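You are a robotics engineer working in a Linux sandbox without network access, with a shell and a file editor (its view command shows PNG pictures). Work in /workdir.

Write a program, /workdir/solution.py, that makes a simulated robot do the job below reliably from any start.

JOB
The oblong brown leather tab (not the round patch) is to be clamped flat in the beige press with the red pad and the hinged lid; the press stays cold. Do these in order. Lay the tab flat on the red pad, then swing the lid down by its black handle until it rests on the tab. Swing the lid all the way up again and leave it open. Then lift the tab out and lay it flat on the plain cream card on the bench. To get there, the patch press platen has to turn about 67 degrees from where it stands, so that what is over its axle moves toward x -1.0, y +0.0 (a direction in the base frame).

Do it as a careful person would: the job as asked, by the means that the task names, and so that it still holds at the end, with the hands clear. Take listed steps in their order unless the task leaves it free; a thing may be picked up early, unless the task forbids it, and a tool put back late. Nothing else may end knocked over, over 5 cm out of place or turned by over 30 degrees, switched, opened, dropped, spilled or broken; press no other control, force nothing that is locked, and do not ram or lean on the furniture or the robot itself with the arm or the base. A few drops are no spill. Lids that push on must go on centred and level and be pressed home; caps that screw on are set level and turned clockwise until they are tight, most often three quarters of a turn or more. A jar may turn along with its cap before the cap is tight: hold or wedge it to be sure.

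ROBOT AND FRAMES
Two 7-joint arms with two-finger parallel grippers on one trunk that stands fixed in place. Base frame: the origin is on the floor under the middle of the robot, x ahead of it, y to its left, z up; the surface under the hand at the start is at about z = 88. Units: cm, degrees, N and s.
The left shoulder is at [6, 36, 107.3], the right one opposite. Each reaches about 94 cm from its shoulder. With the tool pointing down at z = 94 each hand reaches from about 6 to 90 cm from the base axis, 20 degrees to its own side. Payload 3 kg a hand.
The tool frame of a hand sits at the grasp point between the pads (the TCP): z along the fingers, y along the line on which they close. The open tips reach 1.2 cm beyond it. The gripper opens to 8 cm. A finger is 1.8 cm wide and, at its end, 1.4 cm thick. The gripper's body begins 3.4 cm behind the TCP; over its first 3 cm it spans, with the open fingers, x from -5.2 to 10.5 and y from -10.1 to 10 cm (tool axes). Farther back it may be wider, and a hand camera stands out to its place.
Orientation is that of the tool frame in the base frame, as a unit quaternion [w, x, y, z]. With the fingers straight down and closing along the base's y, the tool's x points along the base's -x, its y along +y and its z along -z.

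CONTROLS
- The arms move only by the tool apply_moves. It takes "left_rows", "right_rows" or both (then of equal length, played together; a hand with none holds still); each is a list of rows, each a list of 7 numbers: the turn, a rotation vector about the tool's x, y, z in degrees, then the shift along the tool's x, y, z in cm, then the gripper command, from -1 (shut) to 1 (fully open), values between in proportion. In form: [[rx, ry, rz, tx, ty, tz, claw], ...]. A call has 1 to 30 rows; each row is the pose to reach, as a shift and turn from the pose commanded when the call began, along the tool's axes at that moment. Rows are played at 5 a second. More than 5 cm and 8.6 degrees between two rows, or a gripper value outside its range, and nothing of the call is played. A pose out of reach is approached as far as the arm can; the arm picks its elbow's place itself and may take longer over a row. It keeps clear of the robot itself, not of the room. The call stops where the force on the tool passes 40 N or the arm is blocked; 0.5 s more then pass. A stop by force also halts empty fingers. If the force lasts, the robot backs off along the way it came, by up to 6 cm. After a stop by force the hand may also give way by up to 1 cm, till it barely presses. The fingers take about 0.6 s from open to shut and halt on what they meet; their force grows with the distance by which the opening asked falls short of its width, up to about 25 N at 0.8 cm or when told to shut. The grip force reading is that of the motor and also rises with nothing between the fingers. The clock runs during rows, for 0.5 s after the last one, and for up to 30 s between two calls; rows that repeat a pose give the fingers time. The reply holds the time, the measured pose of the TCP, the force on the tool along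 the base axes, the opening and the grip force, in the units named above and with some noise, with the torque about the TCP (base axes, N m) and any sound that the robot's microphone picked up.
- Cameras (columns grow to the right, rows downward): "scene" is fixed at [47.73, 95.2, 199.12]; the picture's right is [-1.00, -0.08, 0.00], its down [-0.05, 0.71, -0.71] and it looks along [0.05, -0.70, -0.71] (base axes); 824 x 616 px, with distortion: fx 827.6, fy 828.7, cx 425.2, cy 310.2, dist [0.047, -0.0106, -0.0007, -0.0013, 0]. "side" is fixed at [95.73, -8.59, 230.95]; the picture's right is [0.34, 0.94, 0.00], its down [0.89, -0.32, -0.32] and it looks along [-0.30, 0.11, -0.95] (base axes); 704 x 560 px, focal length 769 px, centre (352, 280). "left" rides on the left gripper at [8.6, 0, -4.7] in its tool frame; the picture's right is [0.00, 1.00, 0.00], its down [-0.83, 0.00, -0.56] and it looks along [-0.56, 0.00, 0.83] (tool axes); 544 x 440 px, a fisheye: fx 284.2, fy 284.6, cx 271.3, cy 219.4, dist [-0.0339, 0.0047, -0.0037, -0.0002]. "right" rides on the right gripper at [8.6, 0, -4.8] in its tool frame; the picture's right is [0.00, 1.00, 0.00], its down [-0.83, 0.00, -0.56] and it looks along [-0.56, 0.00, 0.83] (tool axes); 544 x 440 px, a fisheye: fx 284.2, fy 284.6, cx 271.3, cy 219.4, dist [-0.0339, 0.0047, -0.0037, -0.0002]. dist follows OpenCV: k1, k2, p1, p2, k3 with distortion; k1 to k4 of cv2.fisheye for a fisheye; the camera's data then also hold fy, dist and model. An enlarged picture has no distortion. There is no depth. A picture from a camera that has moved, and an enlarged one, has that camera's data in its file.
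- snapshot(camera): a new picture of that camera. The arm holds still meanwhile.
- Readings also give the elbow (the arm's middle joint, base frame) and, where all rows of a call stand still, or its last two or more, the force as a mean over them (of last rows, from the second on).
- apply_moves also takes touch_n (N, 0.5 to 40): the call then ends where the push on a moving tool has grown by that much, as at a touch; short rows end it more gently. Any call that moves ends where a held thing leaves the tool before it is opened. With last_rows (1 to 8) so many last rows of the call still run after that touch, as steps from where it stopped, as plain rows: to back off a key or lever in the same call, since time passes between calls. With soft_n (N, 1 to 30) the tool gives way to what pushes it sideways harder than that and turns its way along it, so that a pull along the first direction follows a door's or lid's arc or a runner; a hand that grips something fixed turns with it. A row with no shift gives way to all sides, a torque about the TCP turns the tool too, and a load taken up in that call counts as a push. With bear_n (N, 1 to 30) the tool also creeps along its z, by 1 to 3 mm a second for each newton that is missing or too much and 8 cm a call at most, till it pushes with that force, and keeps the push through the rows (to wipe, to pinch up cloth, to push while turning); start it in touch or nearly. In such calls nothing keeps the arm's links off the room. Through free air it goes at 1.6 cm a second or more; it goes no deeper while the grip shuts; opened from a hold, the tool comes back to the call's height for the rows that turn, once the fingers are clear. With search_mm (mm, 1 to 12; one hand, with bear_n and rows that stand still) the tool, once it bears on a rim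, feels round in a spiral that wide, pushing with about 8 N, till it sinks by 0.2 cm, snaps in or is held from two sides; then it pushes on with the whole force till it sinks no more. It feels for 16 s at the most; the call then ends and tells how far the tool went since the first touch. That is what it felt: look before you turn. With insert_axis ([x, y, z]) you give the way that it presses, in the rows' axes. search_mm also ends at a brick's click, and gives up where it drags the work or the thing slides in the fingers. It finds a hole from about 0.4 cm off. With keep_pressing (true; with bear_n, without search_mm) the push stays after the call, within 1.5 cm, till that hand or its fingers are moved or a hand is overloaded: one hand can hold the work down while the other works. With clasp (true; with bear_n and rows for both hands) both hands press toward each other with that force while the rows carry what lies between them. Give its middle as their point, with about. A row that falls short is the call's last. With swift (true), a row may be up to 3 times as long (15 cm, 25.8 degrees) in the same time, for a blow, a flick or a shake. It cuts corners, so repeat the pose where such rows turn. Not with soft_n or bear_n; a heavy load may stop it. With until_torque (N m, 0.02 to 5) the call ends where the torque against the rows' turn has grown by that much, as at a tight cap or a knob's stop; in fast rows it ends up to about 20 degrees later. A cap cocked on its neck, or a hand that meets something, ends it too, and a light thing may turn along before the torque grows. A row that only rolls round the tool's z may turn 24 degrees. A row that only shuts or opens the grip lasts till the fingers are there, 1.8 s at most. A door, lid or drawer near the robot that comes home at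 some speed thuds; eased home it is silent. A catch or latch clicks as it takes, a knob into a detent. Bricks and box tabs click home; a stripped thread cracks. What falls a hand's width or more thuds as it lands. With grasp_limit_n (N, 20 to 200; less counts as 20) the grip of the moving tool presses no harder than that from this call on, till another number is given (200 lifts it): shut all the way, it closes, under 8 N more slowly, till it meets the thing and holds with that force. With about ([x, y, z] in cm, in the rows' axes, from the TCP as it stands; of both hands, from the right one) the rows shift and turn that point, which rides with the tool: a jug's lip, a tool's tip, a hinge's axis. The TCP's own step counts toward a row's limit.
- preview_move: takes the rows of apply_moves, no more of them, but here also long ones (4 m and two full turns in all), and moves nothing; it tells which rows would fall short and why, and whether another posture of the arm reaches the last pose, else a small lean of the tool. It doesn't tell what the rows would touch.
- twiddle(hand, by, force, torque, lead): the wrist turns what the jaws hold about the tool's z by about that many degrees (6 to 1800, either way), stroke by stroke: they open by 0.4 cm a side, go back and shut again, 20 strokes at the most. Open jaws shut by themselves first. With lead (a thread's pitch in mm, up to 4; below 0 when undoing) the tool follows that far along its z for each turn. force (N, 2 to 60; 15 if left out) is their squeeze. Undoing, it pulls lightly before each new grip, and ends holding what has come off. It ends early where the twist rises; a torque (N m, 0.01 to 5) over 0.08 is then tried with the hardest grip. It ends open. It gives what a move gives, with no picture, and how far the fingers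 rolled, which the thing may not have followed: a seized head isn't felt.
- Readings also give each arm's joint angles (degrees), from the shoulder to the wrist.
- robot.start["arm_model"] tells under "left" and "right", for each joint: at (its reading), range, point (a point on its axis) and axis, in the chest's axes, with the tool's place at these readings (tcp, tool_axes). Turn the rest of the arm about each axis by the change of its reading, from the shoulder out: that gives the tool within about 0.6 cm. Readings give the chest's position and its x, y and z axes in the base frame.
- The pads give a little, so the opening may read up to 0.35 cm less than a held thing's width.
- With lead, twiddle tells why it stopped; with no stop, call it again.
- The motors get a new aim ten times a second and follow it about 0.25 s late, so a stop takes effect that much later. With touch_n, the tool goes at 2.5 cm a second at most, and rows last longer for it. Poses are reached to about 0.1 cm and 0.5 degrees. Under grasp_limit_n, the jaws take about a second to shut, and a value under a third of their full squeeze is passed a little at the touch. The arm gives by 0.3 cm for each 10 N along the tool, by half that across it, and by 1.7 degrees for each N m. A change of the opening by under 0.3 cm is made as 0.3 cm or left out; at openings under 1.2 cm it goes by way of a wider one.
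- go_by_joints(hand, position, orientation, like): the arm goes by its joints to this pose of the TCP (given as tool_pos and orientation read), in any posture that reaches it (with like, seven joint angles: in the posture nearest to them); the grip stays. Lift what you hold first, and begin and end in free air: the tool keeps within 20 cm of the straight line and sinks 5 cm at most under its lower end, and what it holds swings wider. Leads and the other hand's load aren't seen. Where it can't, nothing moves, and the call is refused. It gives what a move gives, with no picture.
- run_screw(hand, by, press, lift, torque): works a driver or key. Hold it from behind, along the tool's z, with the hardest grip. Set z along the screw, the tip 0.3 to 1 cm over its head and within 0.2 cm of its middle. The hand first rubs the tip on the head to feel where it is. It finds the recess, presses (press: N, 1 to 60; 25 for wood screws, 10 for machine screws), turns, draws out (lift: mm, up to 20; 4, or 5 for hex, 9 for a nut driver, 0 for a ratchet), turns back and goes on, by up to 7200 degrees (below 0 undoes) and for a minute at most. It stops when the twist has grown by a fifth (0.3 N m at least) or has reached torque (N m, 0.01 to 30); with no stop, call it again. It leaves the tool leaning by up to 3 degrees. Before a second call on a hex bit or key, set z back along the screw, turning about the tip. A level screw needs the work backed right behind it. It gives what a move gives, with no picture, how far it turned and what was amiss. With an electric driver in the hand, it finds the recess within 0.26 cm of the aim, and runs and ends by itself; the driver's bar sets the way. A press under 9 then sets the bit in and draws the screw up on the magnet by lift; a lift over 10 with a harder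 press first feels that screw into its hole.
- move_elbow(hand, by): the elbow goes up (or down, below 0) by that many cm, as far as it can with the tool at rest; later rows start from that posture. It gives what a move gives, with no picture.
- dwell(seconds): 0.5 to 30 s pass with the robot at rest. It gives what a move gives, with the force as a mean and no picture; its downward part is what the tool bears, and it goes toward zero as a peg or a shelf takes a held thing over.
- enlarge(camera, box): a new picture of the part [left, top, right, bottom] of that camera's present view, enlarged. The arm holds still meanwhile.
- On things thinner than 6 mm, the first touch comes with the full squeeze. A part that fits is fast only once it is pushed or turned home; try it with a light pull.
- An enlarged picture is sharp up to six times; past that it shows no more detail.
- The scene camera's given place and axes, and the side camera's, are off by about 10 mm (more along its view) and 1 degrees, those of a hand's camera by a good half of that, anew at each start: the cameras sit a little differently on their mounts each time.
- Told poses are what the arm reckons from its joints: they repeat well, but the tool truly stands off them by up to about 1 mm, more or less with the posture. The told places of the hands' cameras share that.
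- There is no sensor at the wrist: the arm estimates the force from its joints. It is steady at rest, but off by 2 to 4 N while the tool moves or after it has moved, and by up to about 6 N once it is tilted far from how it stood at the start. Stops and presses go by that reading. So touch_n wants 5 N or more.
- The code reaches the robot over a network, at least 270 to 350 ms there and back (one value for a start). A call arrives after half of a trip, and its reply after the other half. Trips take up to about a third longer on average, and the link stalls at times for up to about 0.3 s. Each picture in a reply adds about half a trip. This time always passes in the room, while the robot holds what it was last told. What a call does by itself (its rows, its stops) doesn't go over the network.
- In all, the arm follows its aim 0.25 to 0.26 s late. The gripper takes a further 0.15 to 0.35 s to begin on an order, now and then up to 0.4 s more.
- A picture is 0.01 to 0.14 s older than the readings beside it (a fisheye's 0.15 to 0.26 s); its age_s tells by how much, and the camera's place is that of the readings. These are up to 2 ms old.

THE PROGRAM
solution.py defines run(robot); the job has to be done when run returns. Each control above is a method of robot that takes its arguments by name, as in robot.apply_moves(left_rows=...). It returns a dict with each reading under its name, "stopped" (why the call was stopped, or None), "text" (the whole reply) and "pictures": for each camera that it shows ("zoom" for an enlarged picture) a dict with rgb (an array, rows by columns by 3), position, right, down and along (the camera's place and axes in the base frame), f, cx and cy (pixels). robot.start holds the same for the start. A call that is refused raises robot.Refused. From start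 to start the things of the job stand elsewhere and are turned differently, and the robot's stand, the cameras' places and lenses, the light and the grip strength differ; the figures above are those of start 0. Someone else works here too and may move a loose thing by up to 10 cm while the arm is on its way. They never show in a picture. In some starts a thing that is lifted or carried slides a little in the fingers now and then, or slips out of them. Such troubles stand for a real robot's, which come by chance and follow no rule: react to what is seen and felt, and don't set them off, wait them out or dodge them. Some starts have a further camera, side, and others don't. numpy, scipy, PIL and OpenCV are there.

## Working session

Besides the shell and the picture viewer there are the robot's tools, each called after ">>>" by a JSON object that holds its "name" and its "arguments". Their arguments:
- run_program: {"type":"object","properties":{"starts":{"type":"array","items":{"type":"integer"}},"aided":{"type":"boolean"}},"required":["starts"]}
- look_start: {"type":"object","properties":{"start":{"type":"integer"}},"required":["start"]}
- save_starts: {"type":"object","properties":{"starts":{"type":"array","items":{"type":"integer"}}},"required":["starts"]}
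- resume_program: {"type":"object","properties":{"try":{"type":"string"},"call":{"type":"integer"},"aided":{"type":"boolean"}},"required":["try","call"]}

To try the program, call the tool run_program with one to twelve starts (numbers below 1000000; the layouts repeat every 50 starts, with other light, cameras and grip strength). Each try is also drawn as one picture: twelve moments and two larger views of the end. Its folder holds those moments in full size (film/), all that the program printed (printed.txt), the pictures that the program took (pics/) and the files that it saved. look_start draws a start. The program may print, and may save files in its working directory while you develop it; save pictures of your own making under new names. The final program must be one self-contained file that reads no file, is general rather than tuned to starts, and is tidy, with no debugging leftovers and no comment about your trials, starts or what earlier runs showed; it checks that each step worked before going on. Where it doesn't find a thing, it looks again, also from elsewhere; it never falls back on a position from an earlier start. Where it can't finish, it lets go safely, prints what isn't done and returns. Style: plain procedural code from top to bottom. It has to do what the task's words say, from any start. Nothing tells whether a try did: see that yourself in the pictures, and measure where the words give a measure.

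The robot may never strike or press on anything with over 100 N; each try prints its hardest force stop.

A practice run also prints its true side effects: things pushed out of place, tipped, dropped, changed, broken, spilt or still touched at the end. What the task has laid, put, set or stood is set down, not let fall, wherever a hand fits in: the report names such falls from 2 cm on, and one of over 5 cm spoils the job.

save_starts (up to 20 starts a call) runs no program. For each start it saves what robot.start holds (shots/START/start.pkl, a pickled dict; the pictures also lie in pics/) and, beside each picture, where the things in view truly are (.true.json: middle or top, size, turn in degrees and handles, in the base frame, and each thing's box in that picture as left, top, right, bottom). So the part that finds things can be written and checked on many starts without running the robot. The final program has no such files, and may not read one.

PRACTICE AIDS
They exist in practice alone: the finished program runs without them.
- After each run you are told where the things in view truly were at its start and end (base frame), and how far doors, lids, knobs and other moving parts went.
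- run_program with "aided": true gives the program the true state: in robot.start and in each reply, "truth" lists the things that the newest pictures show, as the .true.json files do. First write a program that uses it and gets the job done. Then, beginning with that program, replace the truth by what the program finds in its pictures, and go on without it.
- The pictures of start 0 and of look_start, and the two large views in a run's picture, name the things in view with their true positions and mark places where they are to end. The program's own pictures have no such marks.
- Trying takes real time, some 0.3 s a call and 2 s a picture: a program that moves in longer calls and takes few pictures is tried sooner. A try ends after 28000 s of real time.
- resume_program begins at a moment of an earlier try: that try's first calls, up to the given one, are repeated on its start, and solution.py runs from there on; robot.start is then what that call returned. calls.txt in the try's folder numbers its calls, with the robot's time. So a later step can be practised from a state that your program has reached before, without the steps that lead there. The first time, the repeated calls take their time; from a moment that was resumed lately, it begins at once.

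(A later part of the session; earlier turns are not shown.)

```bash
    return [[*Rotation.from_matrix(axes.T @ a).as_rotvec(degrees=True).tolist(), *((p - point) @ axes).tolist(),
             width / 4 - 1] for p, a in path]


def play(robot, hand, path, width, **options):
    """Follows the poses; False if the move was stopped."""
    for first in range(0, len(path), 23):
        now.update(robot.apply_moves(**{hand + '_rows': rows_for(hand, path[first:first + 23], width)}, **options))
        if now['stopped']:
            return False
    return True


def glide(robot, hand, end, width, step=4.0, **options):
    return play(robot, hand, line(hand, pose(hand), end, step), width, **options)


def shift(robot, hand, by, width, step=1.5, **options):
    point, axes = pose(hand)
    return glide(robot, hand, (point + by, axes), width, step, **options)


def grip(robot, hand, width):
    play(robot, hand, [pose(hand)] * 2, width)
    return now[hand + '_grip_width']


def holds_tab():
    return abs(now['left_grip_width'] - TAB[1]) < 0.45


def holds_bar():
    return abs(now['right_grip_width'] - 1.8) < 0.5


def hand_points(width):
    """Points all over a hand in its tool frame, but for the fingertips."""
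    finger = np.vstack([lattice((-0.9, 0, -1), (0.9, 1.4, -0.3), 1), lattice((-1, 1, -3.3), (1, 2.3, -1.7), 1)])
    finger += [0, width / 2, 0]
    return np.vstack([finger, finger * [1, -1, 1], *[lattice(*box) for box in HAND_BOXES]])


def clearance(poses, parts, lid_boxes=(LID_BOX, HANDLE_BOX), lid_angle=None):
    """How far these parts of a hand stay from the bench and the press."""
    points = np.vstack([point + parts @ axes.T for point, axes in poses])
    near_press = within(points, known['press'])
    near_lid = within(points, lid_place(known['lid'] if lid_angle is None else lid_angle))
    return min(near_press[:, 2].min() + PAD_HEIGHT, *[gap(near_press, *box) for box in PRESS_BOXES],
               *[gap(near_lid, *box) for box in lid_boxes])


def strain(hand, point, axes):
    """A cost for an arm that is stretched or folded, or a wrist that is turned far; endless out of reach."""
    wrist = point - 20.7 * axes[:, 2] - shoulder(hand)
    along = wrist @ axes[:, 2]
    stretch = np.hypot(along, np.sqrt(wrist @ wrist - along ** 2) - 8.8)
    turn = SIDE[hand] * (angles(hand, point, axes)[0] - azimuth(hand, point))
    if not 20 < stretch < 71.6:
        return np.inf
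    return 0.3 * max(stretch - 69, 34 - stretch, 0) + max(turn - 30, -150 - turn, 0) / 15 + abs(turn + 40) / 200


def route(hand, start, end, parts):
    """A path that goes up and back from the press as little as it must, or None."""
    margin = min(2.5, clearance([start], parts), clearance([end], parts)) - 0.25
    for rise, back in sorted(product((0, 2, 5, 10, 18), (0, 6, 14)), key=sum):
        detour = np.array([-back, 0, rise])
        stops = [start, (start[0] + detour, start[1]), (end[0] + detour, end[1]), end] if rise + back else [start, end]
        legs = list(zip(stops, stops[1:]))
        if clearance([p for leg in legs for p in line(hand, *leg, step=2)], parts) > margin:
            return [p for leg in legs for p in line(hand, *leg)]
    return None


def in_reach(robot, hand, path, width):
    some = [path[k] for k in np.unique(np.linspace(0, len(path) - 1, 30).round().astype(int))]
    return 'every row is in reach' in robot.preview_move(**{hand + '_rows': rows_for(hand, some, width)})['text']


def choose(robot, hand, options, parts):
    """The best option that is free and in reach, and the path to its last stop; (None, None) if none is.

    An option has a 'cost', the 'stops' to go by and the 'work' pose that follows them.
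    """
    rated = []
    for option in options:
        cost = option['cost'] + max(strain(hand, *stop) for stop in [*option['stops'], option['work']])
        if np.isfinite(cost):
            room = min(clearance(option['stops'][-1:], parts), clearance([option['work']], parts))
            if room > 0.5:
                rated.append((cost + 4 * max(1.1 - room, 0), option))
    for _, option in sorted(rated, key=lambda item: item[0])[:25]:
        stops = [pose(hand), *option['stops']]
        legs = [route(hand, start, end, np.vstack([parts, *option.get('load', [])]))
                for start, end in zip(stops, stops[1:])]
        if all(legs) and in_reach(robot, hand, sum(legs, []) + [option['work']], OPEN):
            return option, sum(legs, [])
    return None, None


def go_to(robot, hand, poses, width=OPEN):
    """Takes the empty hand to the easiest of these (cost, pose) pairs; False if it didn't get there."""
    option, path = choose(robot, hand, [dict(cost=c, stops=[p], work=p) for c, p in poses], hand_points(width))
    return option is not None and play(robot, hand, path, width)


def rest_pose(hand):
    return np.array([45, 42 * SIDE[hand], BENCH_Z + 44]), facing(0)


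def withdraw(robot, hand):
    if not go_to(robot, hand, [(0, rest_pose(hand))]):
        shift(robot, hand, -8 * pose(hand)[1][:, 2], now[hand + '_grip_width'])
        glide(robot, hand, rest_pose(hand), OPEN)


# Finding things

def spot_press(robot):
    """Finds the pad roughly, in the start pictures or else from other spots over the bench."""
    pics = [prepare(robot.start['pictures'][hand], hand) for hand in SIDE]
    for hand, x, y in (('left', 50, 15), ('right', 50, -15), ('left', 40, 40), ('right', 40, -40), (None, 0, 0)):
        score, place = max((search([pic], like_pad, PAD, np.array([75, 0, BENCH_Z + PAD_HEIGHT]), (25, 45),
                                   range(-20, 21, 4)) for pic in pics), key=lambda item: item[0])
        if score > 0.45:
            return place
        if hand:
            glide(robot, hand, (np.array([x, y, BENCH_Z + 44]), facing(0)), OPEN)
            pics = [snap(robot, hand)]
    raise RuntimeError('the press was not found')


def measure_press(robot):
    """Fits the pad and both cameras' mounts to views from several sides, and notes the colours."""
    mount.update(left=np.zeros(6), right=np.zeros(6))
    known.update(press=spot_press(robot), lid=LID_UP)
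    views = [((-19, 2, 24), 45, 5, 22), ((-16, 4, 22), -10, 12, 0), ((-21, 6, 13), -15, 33, 0),
             ((-18, 8, 23), -75, 5, 22)]
    for back in (0, 3, 6):
        pics = []
        for hand, other in (('right', 'left'), ('left', 'right')):
            withdraw(robot, other)
            for (x, y, z), heading, tilt, pitch in views:
                view = by_press(x - back, y * SIDE[hand], z, pitch=-pitch)
                if go_to(robot, hand, [(0, (view[:3], spin('ZYX', view[3:]) @ facing(heading * SIDE[hand], tilt)))]):
                    pics.append(snap(robot, hand))
        met, pad = fit(pics, slab(PAD, 0.3) - PAD[2] / 2 * UP, like_pad, known['press'], [3, 3, 0.5, 5, FIXED, FIXED],
                       (2.5, 1.5, 0.8, 0.5, 0.3), tuple(SIDE))
        good = {hand: [pic for pic, share in zip(pics, met) if pic['hand'] == hand and share > 0.7] for hand in SIDE}
        if all(len(good[hand]) >= 3 for hand in SIDE):
            break
    else:
        raise RuntimeError('the press could not be measured')
    known['press'] = pad
    for name, low, high in (('beige', (-13.5, -9, -0.7), (-9.5, 9, -0.7)), ('red', (-7, -8, 0), (7, 8, 0)),
                            ('wood', (-30, -20, -PAD_HEIGHT), (-17, 20, -PAD_HEIGHT))):
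        patch = placed(lattice(low, high, 0.7), pad)[None]
        tones[name] = np.nanmedian([chroma(shades_at(pic, patch)) for pic in good['left']], (0, 1, 2))


def bench_z():
    return known['press'][2] - PAD_HEIGHT


def looks(name):
    """Size, corners and colour measure of the tab or the card."""
    return (TAB, slab(TAB, 1.0), like_tab) if name == 'tab' else (CARD, slab(CARD, 0.05), like_card)


def spot(pics, name, middle, span):
    """The rough place of the tab or the card, or None. The tab may also lie on the press or lean on it."""
    size, _, likeness = looks(name)
    heights = (0.4, 2.7, 5.2) if name == 'tab' else (0.05,)
    score, place = max((search(pics, likeness, size, np.r_[middle[:2], bench_z() + z], span, range(0, 180, 6))
                        for z in heights), key=lambda item: item[0])
    return place if score > 0.33 else None


def refine(pics, name, place):
    """The exact place of a thing whose height and slope are known, or None if it isn't seen there."""
    _, body, likeness = looks(name)
    met, place = fit(pics, body, likeness, place, [2, 2, FIXED, 10, FIXED, FIXED])
    return place if met.min() > 0.5 else None


def measure(pics, name, place):
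    """The exact place of the tab or the card from two views, or None."""
    if name == 'tab':
        met, place = fit(pics, *looks(name)[1:], place, [2, 2, 2, 10, 25, 10], (1.5, 1.2, 0.8, 0.5, 0.3))
        x, y, z = within(place[:3], known['press'])
        if z < 1 - PAD_HEIGHT:
            place = np.r_[place[:2], bench_z() + TAB[2] / 2, place[3], 0, 0]
        elif max(abs(x), abs(y)) < 7.5 and abs(z) < 1:
            place = np.r_[place[:2], known['press'][2] + TAB[2] / 2, place[3], 0, 0]
        else:
            return place if met.min() > 0.6 else None
    return refine(pics, name, place)


def views_of(target, distance):
    """(cost, pose) pairs from which the left camera sees a point; steep views are free of glare."""
    poses = []
    for turn, slant in product(range(-135, 31, 15), (18, 28, 38, 48)):
        heading = azimuth('left', target) + turn
        camera = target + distance * spin('ZY', [heading, -slant])[:, 2]
        axes = facing(heading, slant - 20)
        poses.append((slant / 20, (camera - axes @ [8.6, 0, -4.8], axes)))
    return poses


def look_closely(robot, name, near, distance):
    """Measures the tab or the card from two sides; None if it isn't near that point."""
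    pics = []
    for _ in range(2):
        poses = [(cost + np.linalg.norm(point - pose('left')[0]) / 60, (point, axes))
                 for cost, (point, axes) in views_of(near, distance)
                 if all(np.linalg.norm(point + axes @ [8.6, 0, -4.8] - pic['position']) > 9 for pic in pics)]
        if not go_to(robot, 'left', [p for p in poses if clearance([p[1]], hand_points(OPEN)) > 3]):
            return None
        pics.append(snap(robot, 'left'))
    place = spot(pics, name, near, (13, 13))
    return None if place is None else measure(pics, name, place)


def leads(robot, name):
    """Points where the thing may be: where it was last, then what pictures of the whole bench suggest."""
    middle, span = by_press(-18, 20, 0), (27, 55)
    if name in known:
        yield known[name][:3]
    elif (place := spot([prepare(robot.start['pictures']['left'], 'left')], name, middle, span)) is not None:
        yield place[:3]
    for x, y in product((-22, -30), (5, 30, -15, 55)):
        if go_to(robot, 'left', views_of(by_press(x, y, -PAD_HEIGHT)[:3], 45)):
            if (place := spot([snap(robot, 'left')], name, middle, span)) is not None:
                yield place[:3]


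def locate(robot, name):
    for count, near in enumerate(leads(robot, name)):
        place = look_closely(robot, name, near, 22 + 5 * (count % 2))
        if place is not None:
            known[name] = place
            return place
    raise RuntimeError(f'the {name} was not found')


# The tab

def tool_on(tab, tilt, along=0.0):
    """The tool's pose with the fingers across the tab and their tips level with its underside."""
    height = 1.17 * np.cos(np.radians(tilt)) + 0.8 * abs(np.sin(np.radians(tilt)))
    return placed([along, 0, height - TAB[2] / 2], tab), spin('ZYX', tab[3:]) @ facing(0, tilt)


def both_ways(place):
    return place, place * [1, 1, 1, 1, -1, -1] + [0, 0, 0, 180, 0, 0]


def raised(tool, by):
    return tool[0] + by * UP, tool[1]


def touch_down(robot, tool, width, tolerance):
    """Lowers the left hand softly onto the pose; False if it keeps meeting something higher up."""
    point, axes = tool
    if not glide(robot, 'left', raised(tool, 0.9), width, step=1.5):
        return False
    for _ in range(3):
        robot.dwell(seconds=0.5)
        glide(robot, 'left', raised(tool, -0.3), width, step=0.1, touch_n=5)
        if pose('left')[0][2] < point[2] + tolerance:
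            return True
        shift(robot, 'left', 0.3 * UP, width)
    return False


def free_spots(near):
    """(cost, point) pairs for the tab on the open bench, clear of the press and the card."""
    points = [by_press(x, y, TAB[2] / 2 - PAD_HEIGHT)[:3] for x, y in product((-26, -30, -34), range(-6, 40, 3))]
    spots = [(np.linalg.norm(point - near) / 5 + max(11 - np.linalg.norm(point - known['card'][:3]), 0), point)
             for point in points]
    return sorted(spots, key=lambda item: item[0])


def slide_clear(robot, tab):
    """Draws a tab that the hand can't get round to where it can, with both fingertips on top of it."""
    top = np.r_[tab[:2], tab[2] + TAB[2], 0, 0, 0]
    goal = by_press(-3, 0, 0)[:3] if on_press(tab[:3]) else free_spots(tab[:3])[0][1]
    options = []
    for turn, tilt in product(range(0, 360, 30), (GRIP_TILT, 15, 0)):
        work = tool_on(top + [0, 0, 0, tab[3] + turn, 0, 0], tilt)
        options.append(dict(cost=abs(turn % 180 - 90) / 30, stops=[raised(work, 4)], work=work,
                            width=3.0 if turn % 180 == 90 else SHUT))
    option, path = choose(robot, 'left', options, hand_points(3.0))
    if option is None:
        raise RuntimeError('the tab lies out of reach')
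    if play(robot, 'left', path, option['width']) and touch_down(robot, option['work'], option['width'], 0.4):
        shift(robot, 'left', (goal - tab[:3]) * [1, 1, 0], option['width'], step=0.7)
        known['tab'] = np.r_[pose('left')[0][:2], tab[2:]]
    shift(robot, 'left', 4 * UP, option['width'])


def pick_up(robot, tab, sure):
    """Takes the tab across its width. Gives the hand's tilt and its shift along the tab, or None."""
    options = []
    for way, tilt, along in product(both_ways(tab), (GRIP_TILT, 20, 10, 0, -10), (0, 1.2, -1.2, 2.4, -2.4)):
        work = tool_on(way, tilt, along)
        hover = work[0] + [-6 * on_press(tab[:3]), 0, 10], work[1]
        camera = within(work[0] + 10 * work[1][:, 0], known['press'])
        among_tools = camera[0] > -18 and camera[2] < -1
        options.append(dict(cost=0.15 * (GRIP_TILT - tilt) + 0.6 * abs(along) + 2 * among_tools,
                            stops=[hover], work=work, way=way, hold=(tilt, along)))
    option, path = choose(robot, 'left', options, hand_points(AROUND_TAB))
    if option is None:
        slide_clear(robot, tab)
        return None
    if not play(robot, 'left', path, AROUND_TAB):
        return None
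    seen = refine([snap(robot, 'left')], 'tab', option['way'])
    if seen is None or np.linalg.norm(seen[:3] - tab[:3]) > 0.8:
        if not sure:
            return None
        seen = option['way']
    work = tool_on(seen, *option['hold'])
    if glide(robot, 'left', raised(work, 2.5), AROUND_TAB, step=2) and touch_down(robot, work, AROUND_TAB, 0.35):
        tips = work[0] + lattice((0, -4.6, 1), (0, 4.6, 1), 0.5) @ work[1].T
        if gap(within(tips, known['card']), -CARD / 2, CARD / 2) < 1.5:  # the jaws must pass over the card
            glide(robot, 'left', raised(work, 0.25), AROUND_TAB)
        grip(robot, 'left', SHUT)
        if holds_tab():
            shift(robot, 'left', 1.5 * UP, SHUT)
            return option['hold']
        grip(robot, 'left', AROUND_TAB)
    shift(robot, 'left', 3 * UP, AROUND_TAB)
    return None


def carry_options(places, hold, hover):
    """Ways to bring the tab over these (cost, place) pairs.

    It goes on or off the press lengthwise over the middle of the front edge, away from the heat dial.
    """
    options = []
    for cost, place in places:
        work = tool_on(place, *hold)
        stops = [raised(work, hover)]
        if on_press(known['tab'][:3]) != on_press(place[:3]):
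            stops.insert(0, tool_on(by_press(-22, 3, 1.8, yaw=-8), *hold))
        load = within(placed(lattice(-TAB / 2, TAB / 2, 1), place), np.r_[work[0], 0, 0, 0]) @ work[1]
        options.append(dict(cost=cost, stops=stops, work=work, place=place, load=[load]))
    return options


def pad_places():
    return [(1.2 * (-1.5 - x) + abs(yaw + 20) / 100, by_press(x, 0, TAB[2] / 2, yaw))
            for x, yaw in product((-1.5, -2.4, -3.3), range(-50, 1, 5))]


def card_places():
    return [(0, way) for way in both_ways(known['card'] + np.r_[(CARD[2] + TAB[2]) / 2 * UP, 0, 0, 0])]


def bench_places():
    return [(cost, np.r_[point, azimuth('left', point) + turn, 0, 0])
            for (cost, point), turn in product(free_spots(known['tab'][:3])[:4], (20, 0, -30, -60))]


def carry(robot, places, hold, hover):
    """Brings the held tab over the best of the places and gives that option, or None if there is no way."""
    option, path = choose(robot, 'left', carry_options(places, hold, hover), hand_points(TAB[1]))
    if option is not None:
        play(robot, 'left', path, SHUT)
        point, axes = pose('left')
        known['tab'] = np.r_[point - 1.2 * UP, 0, 0, 0]
    return option


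def put_down(robot, target, hold):
    """Sets the held tab on the 'pad' or the 'card'; False if it slipped or had to be set on the bench."""
    option = None
    if holds_tab():
        option = carry(robot, pad_places(), hold, 1.5) if target == 'pad' else carry(robot, card_places(), hold, 7)
    for _ in range(2):
        if target != 'card' or option is None or not holds_tab():
            break
        pics = [snap(robot, 'left')]
        card = spot(pics, 'card', known['card'], (13, 13))
        card = None if card is None else refine(pics, 'card', card)
        if card is None:
            break
        moved = np.linalg.norm(card[:3] - known['card'][:3]) > 1.5
        known['card'] = card
        option = carry(robot, card_places(), hold, 7 if moved else 2)
        if not moved:
            break
    on_target = option is not None
    if option is None and holds_tab():
        option = carry(robot, bench_places(), hold, 2)
        if option is None:
            raise RuntimeError('there is no way to set the tab down')
    laid = option is not None and holds_tab() and touch_down(robot, option['work'], SHUT, 0.7) and holds_tab()
    if laid:
        known['tab'] = option['place']
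        shift(robot, 'left', 0.15 * UP, SHUT)
    elif holds_tab():
        shift(robot, 'left', -8 * UP, SHUT, step=0.2, touch_n=7)
    width = OFF_TAB if holds_tab() else SHUT
    grip(robot, 'left', width)
    shift(robot, 'left', 3 * UP, width)
    return laid and on_target


def lies_on(target, tab):
    if target == 'pad':
        corners = np.abs(within(placed(slab(TAB, 1.0), tab), known['press']))
        x, y, _ = within(tab[:3], known['press'])
        return (corners.max(0) < [PAD[0] / 2, PAD[1] / 2, 0.7]).all() and x < 0.5 and abs(y) < 2.5
    corners = np.abs(within(placed(slab(TAB, 1.0), tab), known['card']))
    return (corners.max(0) < [CARD[0] / 2 + 0.7, CARD[1] / 2, 0.8]).all()


def lay_tab(robot, target):
    """Moves the tab onto the 'pad' or the 'card', taking it up again till it is seen to lie well there."""
    laid, last = False, None
    for _ in range(25):
        if target == 'card' or 'card' not in known:
            locate(robot, 'card')
        tab = locate(robot, 'tab')
        if laid and lies_on(target, tab):
            return
        hold = pick_up(robot, tab, sure=last is not None and np.linalg.norm(tab[:3] - last) < 0.5)
        laid, last = hold is not None and put_down(robot, target, hold), tab[:3]
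    raise RuntimeError(f'the tab could not be laid on the {target}')


# The lid

def tool_on_bar(angle, pitch, lean, depth):
    """The tool's pose on the handle. It turns less than the lid does, and the round bar turns in the jaws."""
    down = np.clip((LID_UP - angle) / LID_UP, 0, 1)
    axes = spin('ZYX', [known['press'][3], -pitch + down * (pitch - 25), lean]) @ facing(90)
    return placed(BAR, lid_place(angle)) - (depth - down * (depth - 0.2)) * axes[:, 2], axes


def plan_bar_grip():
    """Pitch, lean and depth with which the right hand reaches the handle of the open lid with the most room."""
    parts = hand_points(AROUND_BAR)
    rated = []
    for style in product(range(20, 46, 2), range(0, 31, 5), (0.4, 0.7)):
        tool = tool_on_bar(LID_UP + 0.5, *style)
        if np.isfinite(cost := strain('right', *tool)):
            room = clearance([tool], parts, [LID_BOX], LID_UP)
            rated.append((0.3 * cost + 3 * max(1.5 - room, 0) + style[1] / 40 + style[2], style))
    if not rated:
        raise RuntimeError('the handle is out of reach')
    return min(rated)[1]


def see_lid(pic):
    """The lid's angle at which the handle's bar stands out darkest from both of its sides, or None."""
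    found = []
    for angle in np.arange(-2, LID_UP + 3, 0.2):
        middle = placed([[BAR[0], y, BAR[2]] for y in np.linspace(-3, 3, 13)], lid_place(angle))
        across = np.cross(middle[-1] - middle[0], middle[6] - pic['position'])
        strips = middle + np.array([-1.15, -0.65, 0.65, 1.15])[:, None, None] * across / np.linalg.norm(across)
        reds = shades_at(pic, strips)[..., 0]
        if np.isfinite(reds).sum(1).min() > 5:
            beside, inside, inside_too, beside_too = np.nanmedian(reds, 1)
            steps = beside - inside, beside_too - inside_too
            found.append((min(steps) + 0.2 * max(steps) - abs(inside - inside_too), angle))
    score, angle = max(found, default=(0, 0))
    return angle if score > 0.15 else None


def look_at_lid(robot, style):
    """Brings the right hand before the handle and measures the lid's angle."""
    for distance in (7, 10, 14, 7):
        point, axes = tool_on_bar(known['lid'], *style)
        if go_to(robot, 'right', [(0, (point - distance * axes[:, 2], axes))], AROUND_BAR):
            angle = see_lid(snap(robot, 'right'))
            if angle is not None:
                expected, known['lid'] = known['lid'], float(np.clip(angle, LID_DOWN, LID_UP))
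                if abs(angle - expected) < 5:
                    return angle
    raise RuntimeError('the handle was not found')


def angle_in_hand(style):
    """The lid's angle that goes with the right hand's position."""
    return min(np.arange(-4, LID_UP + 5, 0.2),
               key=lambda angle: np.linalg.norm(tool_on_bar(angle, *style)[0] - pose('right')[0]))


def pull_lid(robot, style, goal):
    """Swings the lid by its handle and lets go; True if it was felt to meet its stop."""
    way = 1 if goal == LID_UP else -1
    felt = False
    if glide(robot, 'right', tool_on_bar(known['lid'], *style), AROUND_BAR, step=0.7, touch_n=12):
        grip(robot, 'right', SHUT)
        swing = np.arange(known['lid'], goal - 4 * way, 2.5 * way)[1:]
        if holds_bar() and play(robot, 'right', [tool_on_bar(angle, *style) for angle in swing], SHUT):
            for _ in range(3):
                rest = np.arange(angle_in_hand(style), goal + 4 * way, 0.4 * way)[1:]
                stopped = not play(robot, 'right', [tool_on_bar(angle, *style) for angle in rest], SHUT, touch_n=9)
                felt = stopped and holds_bar() and way * (goal - angle_in_hand(style)) < 0.6
                if felt or not stopped or not holds_bar():
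                    break
        known['lid'] = float(np.clip(angle_in_hand(style), LID_DOWN, LID_UP))
        robot.dwell(seconds=1)
        grip(robot, 'right', AROUND_BAR)
    shift(robot, 'right', -7 * pose('right')[1][:, 2], AROUND_BAR, step=1)
    return felt


def swing_lid(robot, goal):
    """Swings the lid down onto the tab or all the way up, till it is felt and seen to be there."""
    style = plan_bar_grip()
    look_at_lid(robot, style)
    for _ in range(4):
        felt = pull_lid(robot, style, goal)
        angle = look_at_lid(robot, style)
        if angle > LID_UP - 1.5 if goal == LID_UP else felt and angle < LID_DOWN + 3:
            return
    raise RuntimeError('the lid did not go all the way')


# The job

def let_go(robot):
    """Sets down what is still held and takes the hands away."""
    if holds_tab():
        shift(robot, 'left', -10 * UP, SHUT, step=0.2, touch_n=7)
        grip(robot, 'left', OFF_TAB)
        shift(robot, 'left', 3 * UP, OFF_TAB)
    if holds_bar():
        grip(robot, 'right', AROUND_BAR)
        shift(robot, 'right', -7 * pose('right')[1][:, 2], AROUND_BAR)
    if 'press' in known:
        withdraw(robot, 'right')
        withdraw(robot, 'left')


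def run(robot):
    known.clear()
    now.update(robot.start)
    to_do = ['lay the tab on the pad', 'swing the lid down', 'swing the lid up', 'lay the tab on the card']
    try:
        measure_press(robot)
        lay_tab(robot, 'pad')
        to_do.pop(0)
        withdraw(robot, 'left')
        swing_lid(robot, LID_DOWN)
        to_do.pop(0)
        swing_lid(robot, LID_UP)
        to_do.pop(0)
        withdraw(robot, 'right')
        lay_tab(robot, 'card')
        withdraw(robot, 'left')
        print('The tab was clamped and lies on the card; the press is open.')
    except (RuntimeError, robot.Refused) as trouble:
        print(f'Stopped because {trouble}. Not done: {", ".join(to_do)}.')
        let_go(robot)
E
cat > dev/harness.py <<'E'


# ---- development harness ----
import pickle as _pk, time as _tm, traceback as _tb
np.set_printoptions(precision=2, suppress=True, linewidth=220)
_L = []; _S = []; _T = {}; _N = [0]
def _log(*a): _L.append(' '.join(str(x) for x in a))
def _truth():
    t = _T.get('leather tab'); l = _T.get('patch press platen'); c = _T.get('laundry card')
    return (f"tab {t['centre']} y{t['yaw']} t{t['tilt']} " if t else '') + (f"lid {l['now']} " if l else '') + (f"card {c['centre'][:2]} y{c['yaw']}" if c else '')
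class _P:
    def __init__(s, r): s.r = r; s.start = r.start; s.Refused = r.Refused
    def __getattr__(s, n):
        def f(**k):
            o = getattr(s.r, n)(**k); _N[0] += 1
            tr = o.get('truth')
            if tr is not None:
                _T.update({t['name']: t for t in (tr['things'] if isinstance(tr, dict) else tr)})
            if n == 'apply_moves':
                h = 'left' if 'left_rows' in k else 'right'; rows = k[h + '_rows']
                p0, R0 = pose(h); err = np.linalg.norm(p0 + R0 @ rows[-1][3:6] - o[h + '_tool_pos'])
                _log(f"   #{_N[0]} t{o['t']} {h[0]} n{len(rows)}", 'T' if 'touch_n' in k else '', o[h + '_tool_pos'], f'e{err:.2f}', 'F', o[h + '_force'], 'w', o[h + '_grip_width'], 'q', [round(x) for x in o[h + '_joint angles']], (o['stopped'] or '')[-70:][:40], '|', _truth())
            if n == 'preview_move' and 'every row is in reach' not in o['text']: _log('   preview:', o['text'][:260].replace('\n', ' '))
            if n == 'snapshot':
                _S.append(dict(tag=_D[-1] if _D else '', cam=k['camera'], pic=o['pictures'][k['camera']], truth=list(_T.values()), known=dict(known), mount=dict(mount), tones=dict(tones))); _log(f'   #{_N[0]} snap', len(_S) - 1)
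            return o
        return f
_D = []
def _wrap(n, show=lambda r: r, args=lambda a: ''):
    g = globals()[n]
    def f(*a, **k):
        _D.append(n); t0 = _tm.process_time()
        try: r = g(*a, **k)
        finally: _D.pop()
        _log(n, args(a), '->', show(r), f'({_tm.process_time() - t0:.1f}s)'); return r
    globals()[n] = f
for _n in ('pick_up', 'plan_bar_grip', 'see_lid', 'slide_clear', 'measure_press', 'look_at_lid'): _wrap(_n)
_wrap('touch_down', lambda r: r, lambda a: f"dz {pose('left')[0][2] - a[1][0][2]:.2f}")
for _n in ('locate', 'put_down', 'look_closely', 'lay_tab', 'swing_lid'): _wrap(_n, args=lambda a: a[1])
_wrap('pull_lid', args=lambda a: a[2]); _wrap('fit'); _wrap('search')
_wrap('choose', lambda r: r[0] and (np.round(r[0]['work'][0], 1), np.round(angles('left', *r[0]['work'])), r[0].get('hold', ''), len(r[1])))
_run = run
def run(robot):
    try:
        tr = robot.start.get('truth')
        if tr: _T.update({t['name']: t for t in (tr['things'] if isinstance(tr, dict) else tr)})
        _run(_P(robot))
    except Exception: print(_tb.format_exc()[-900:])
    finally:
        open('log.txt', 'w').write('\n'.join(_L) + '\n'); _pk.dump(_S, open('shots.pkl', 'wb'))
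        print('t', now['t'], 'picks', sum(l.startswith('pick_up') for l in _L), 'pulls', sum(l.startswith('pull_lid') for l in _L), 'slides', sum(l.startswith('slide_clear') for l in _L))
E
cat dev/main.py dev/harness.py > solution.py && python3 -c "import solution" && wc dev/main.py
```

```text
  832  4887 36893 dev/main.py
```

>>> {"name": "run_program", "arguments": {"starts": [0], "aided": true}}

```text
start 0: the program ran to its end; ended at 324 s after 217 calls; force stops 0; side effects: none; picture: runs/012_start0/film.png
truly, at the start (base frame, cm): leather tab middle [44.0, 1.7, 88.2], turned 35.0 degrees; patch press pad top [82.0, -2.9, 93.2], turned -90.0 degrees; patch press platen middle [86.9, -2.9, 107.8], turned to 69.6 degrees (shut 0.0, open 70.0); laundry card middle [45.2, 25.5, 88.0], turned 60.0 degrees
truly, at the end (base frame, cm): leather tab middle [45.0, 25.6, 88.3], turned 61.0 degrees; patch press pad top [82.0, -2.9, 93.2], turned -90.0 degrees; patch press platen middle [86.8, -2.9, 107.7], turned to 68.9 degrees (shut 0.0, open 70.0); laundry card middle [45.2, 25.5, 88.0], turned 60.0 degrees
truly, parts that move: patch press platen turns from 0 (shut) to 70 (open) degrees: 69.6 at the start, 2.4 to 70 on the way, 68.9 at the end; patch press heat dial turns from 0 (shut) to 180 (open) degrees: 0 at the start, 0 to 0 on the way, 0 at the end; kitchen scale tare button slides from 0 (shut) to 2 (open) mm: -0 at the start, -0 to -0 on the way, -0 at the end; eyelet press lever turns from 0 (shut) to 28 (open) degrees: -0 at the start, -0 to -0 on the way, -0 at the end; yarn winder turning plate turns from 0 (shut) to 360 (open) degrees: -0 at the start, -0 to -0 on the way, -0 at the end; yarn winder crank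 turns from 0 (shut) to 360 (open) degrees: -0 at the start, -0 to -0 on the way, -0 at the end; battery tester test button slides from 0 (shut) to 3 (open) mm: -0 at the start, -0 to -0 on the way, -0 at the end
The tab was clamped and lies on the card; the press is open.
t 323.9 picks 3 pulls 2 slides 0
```

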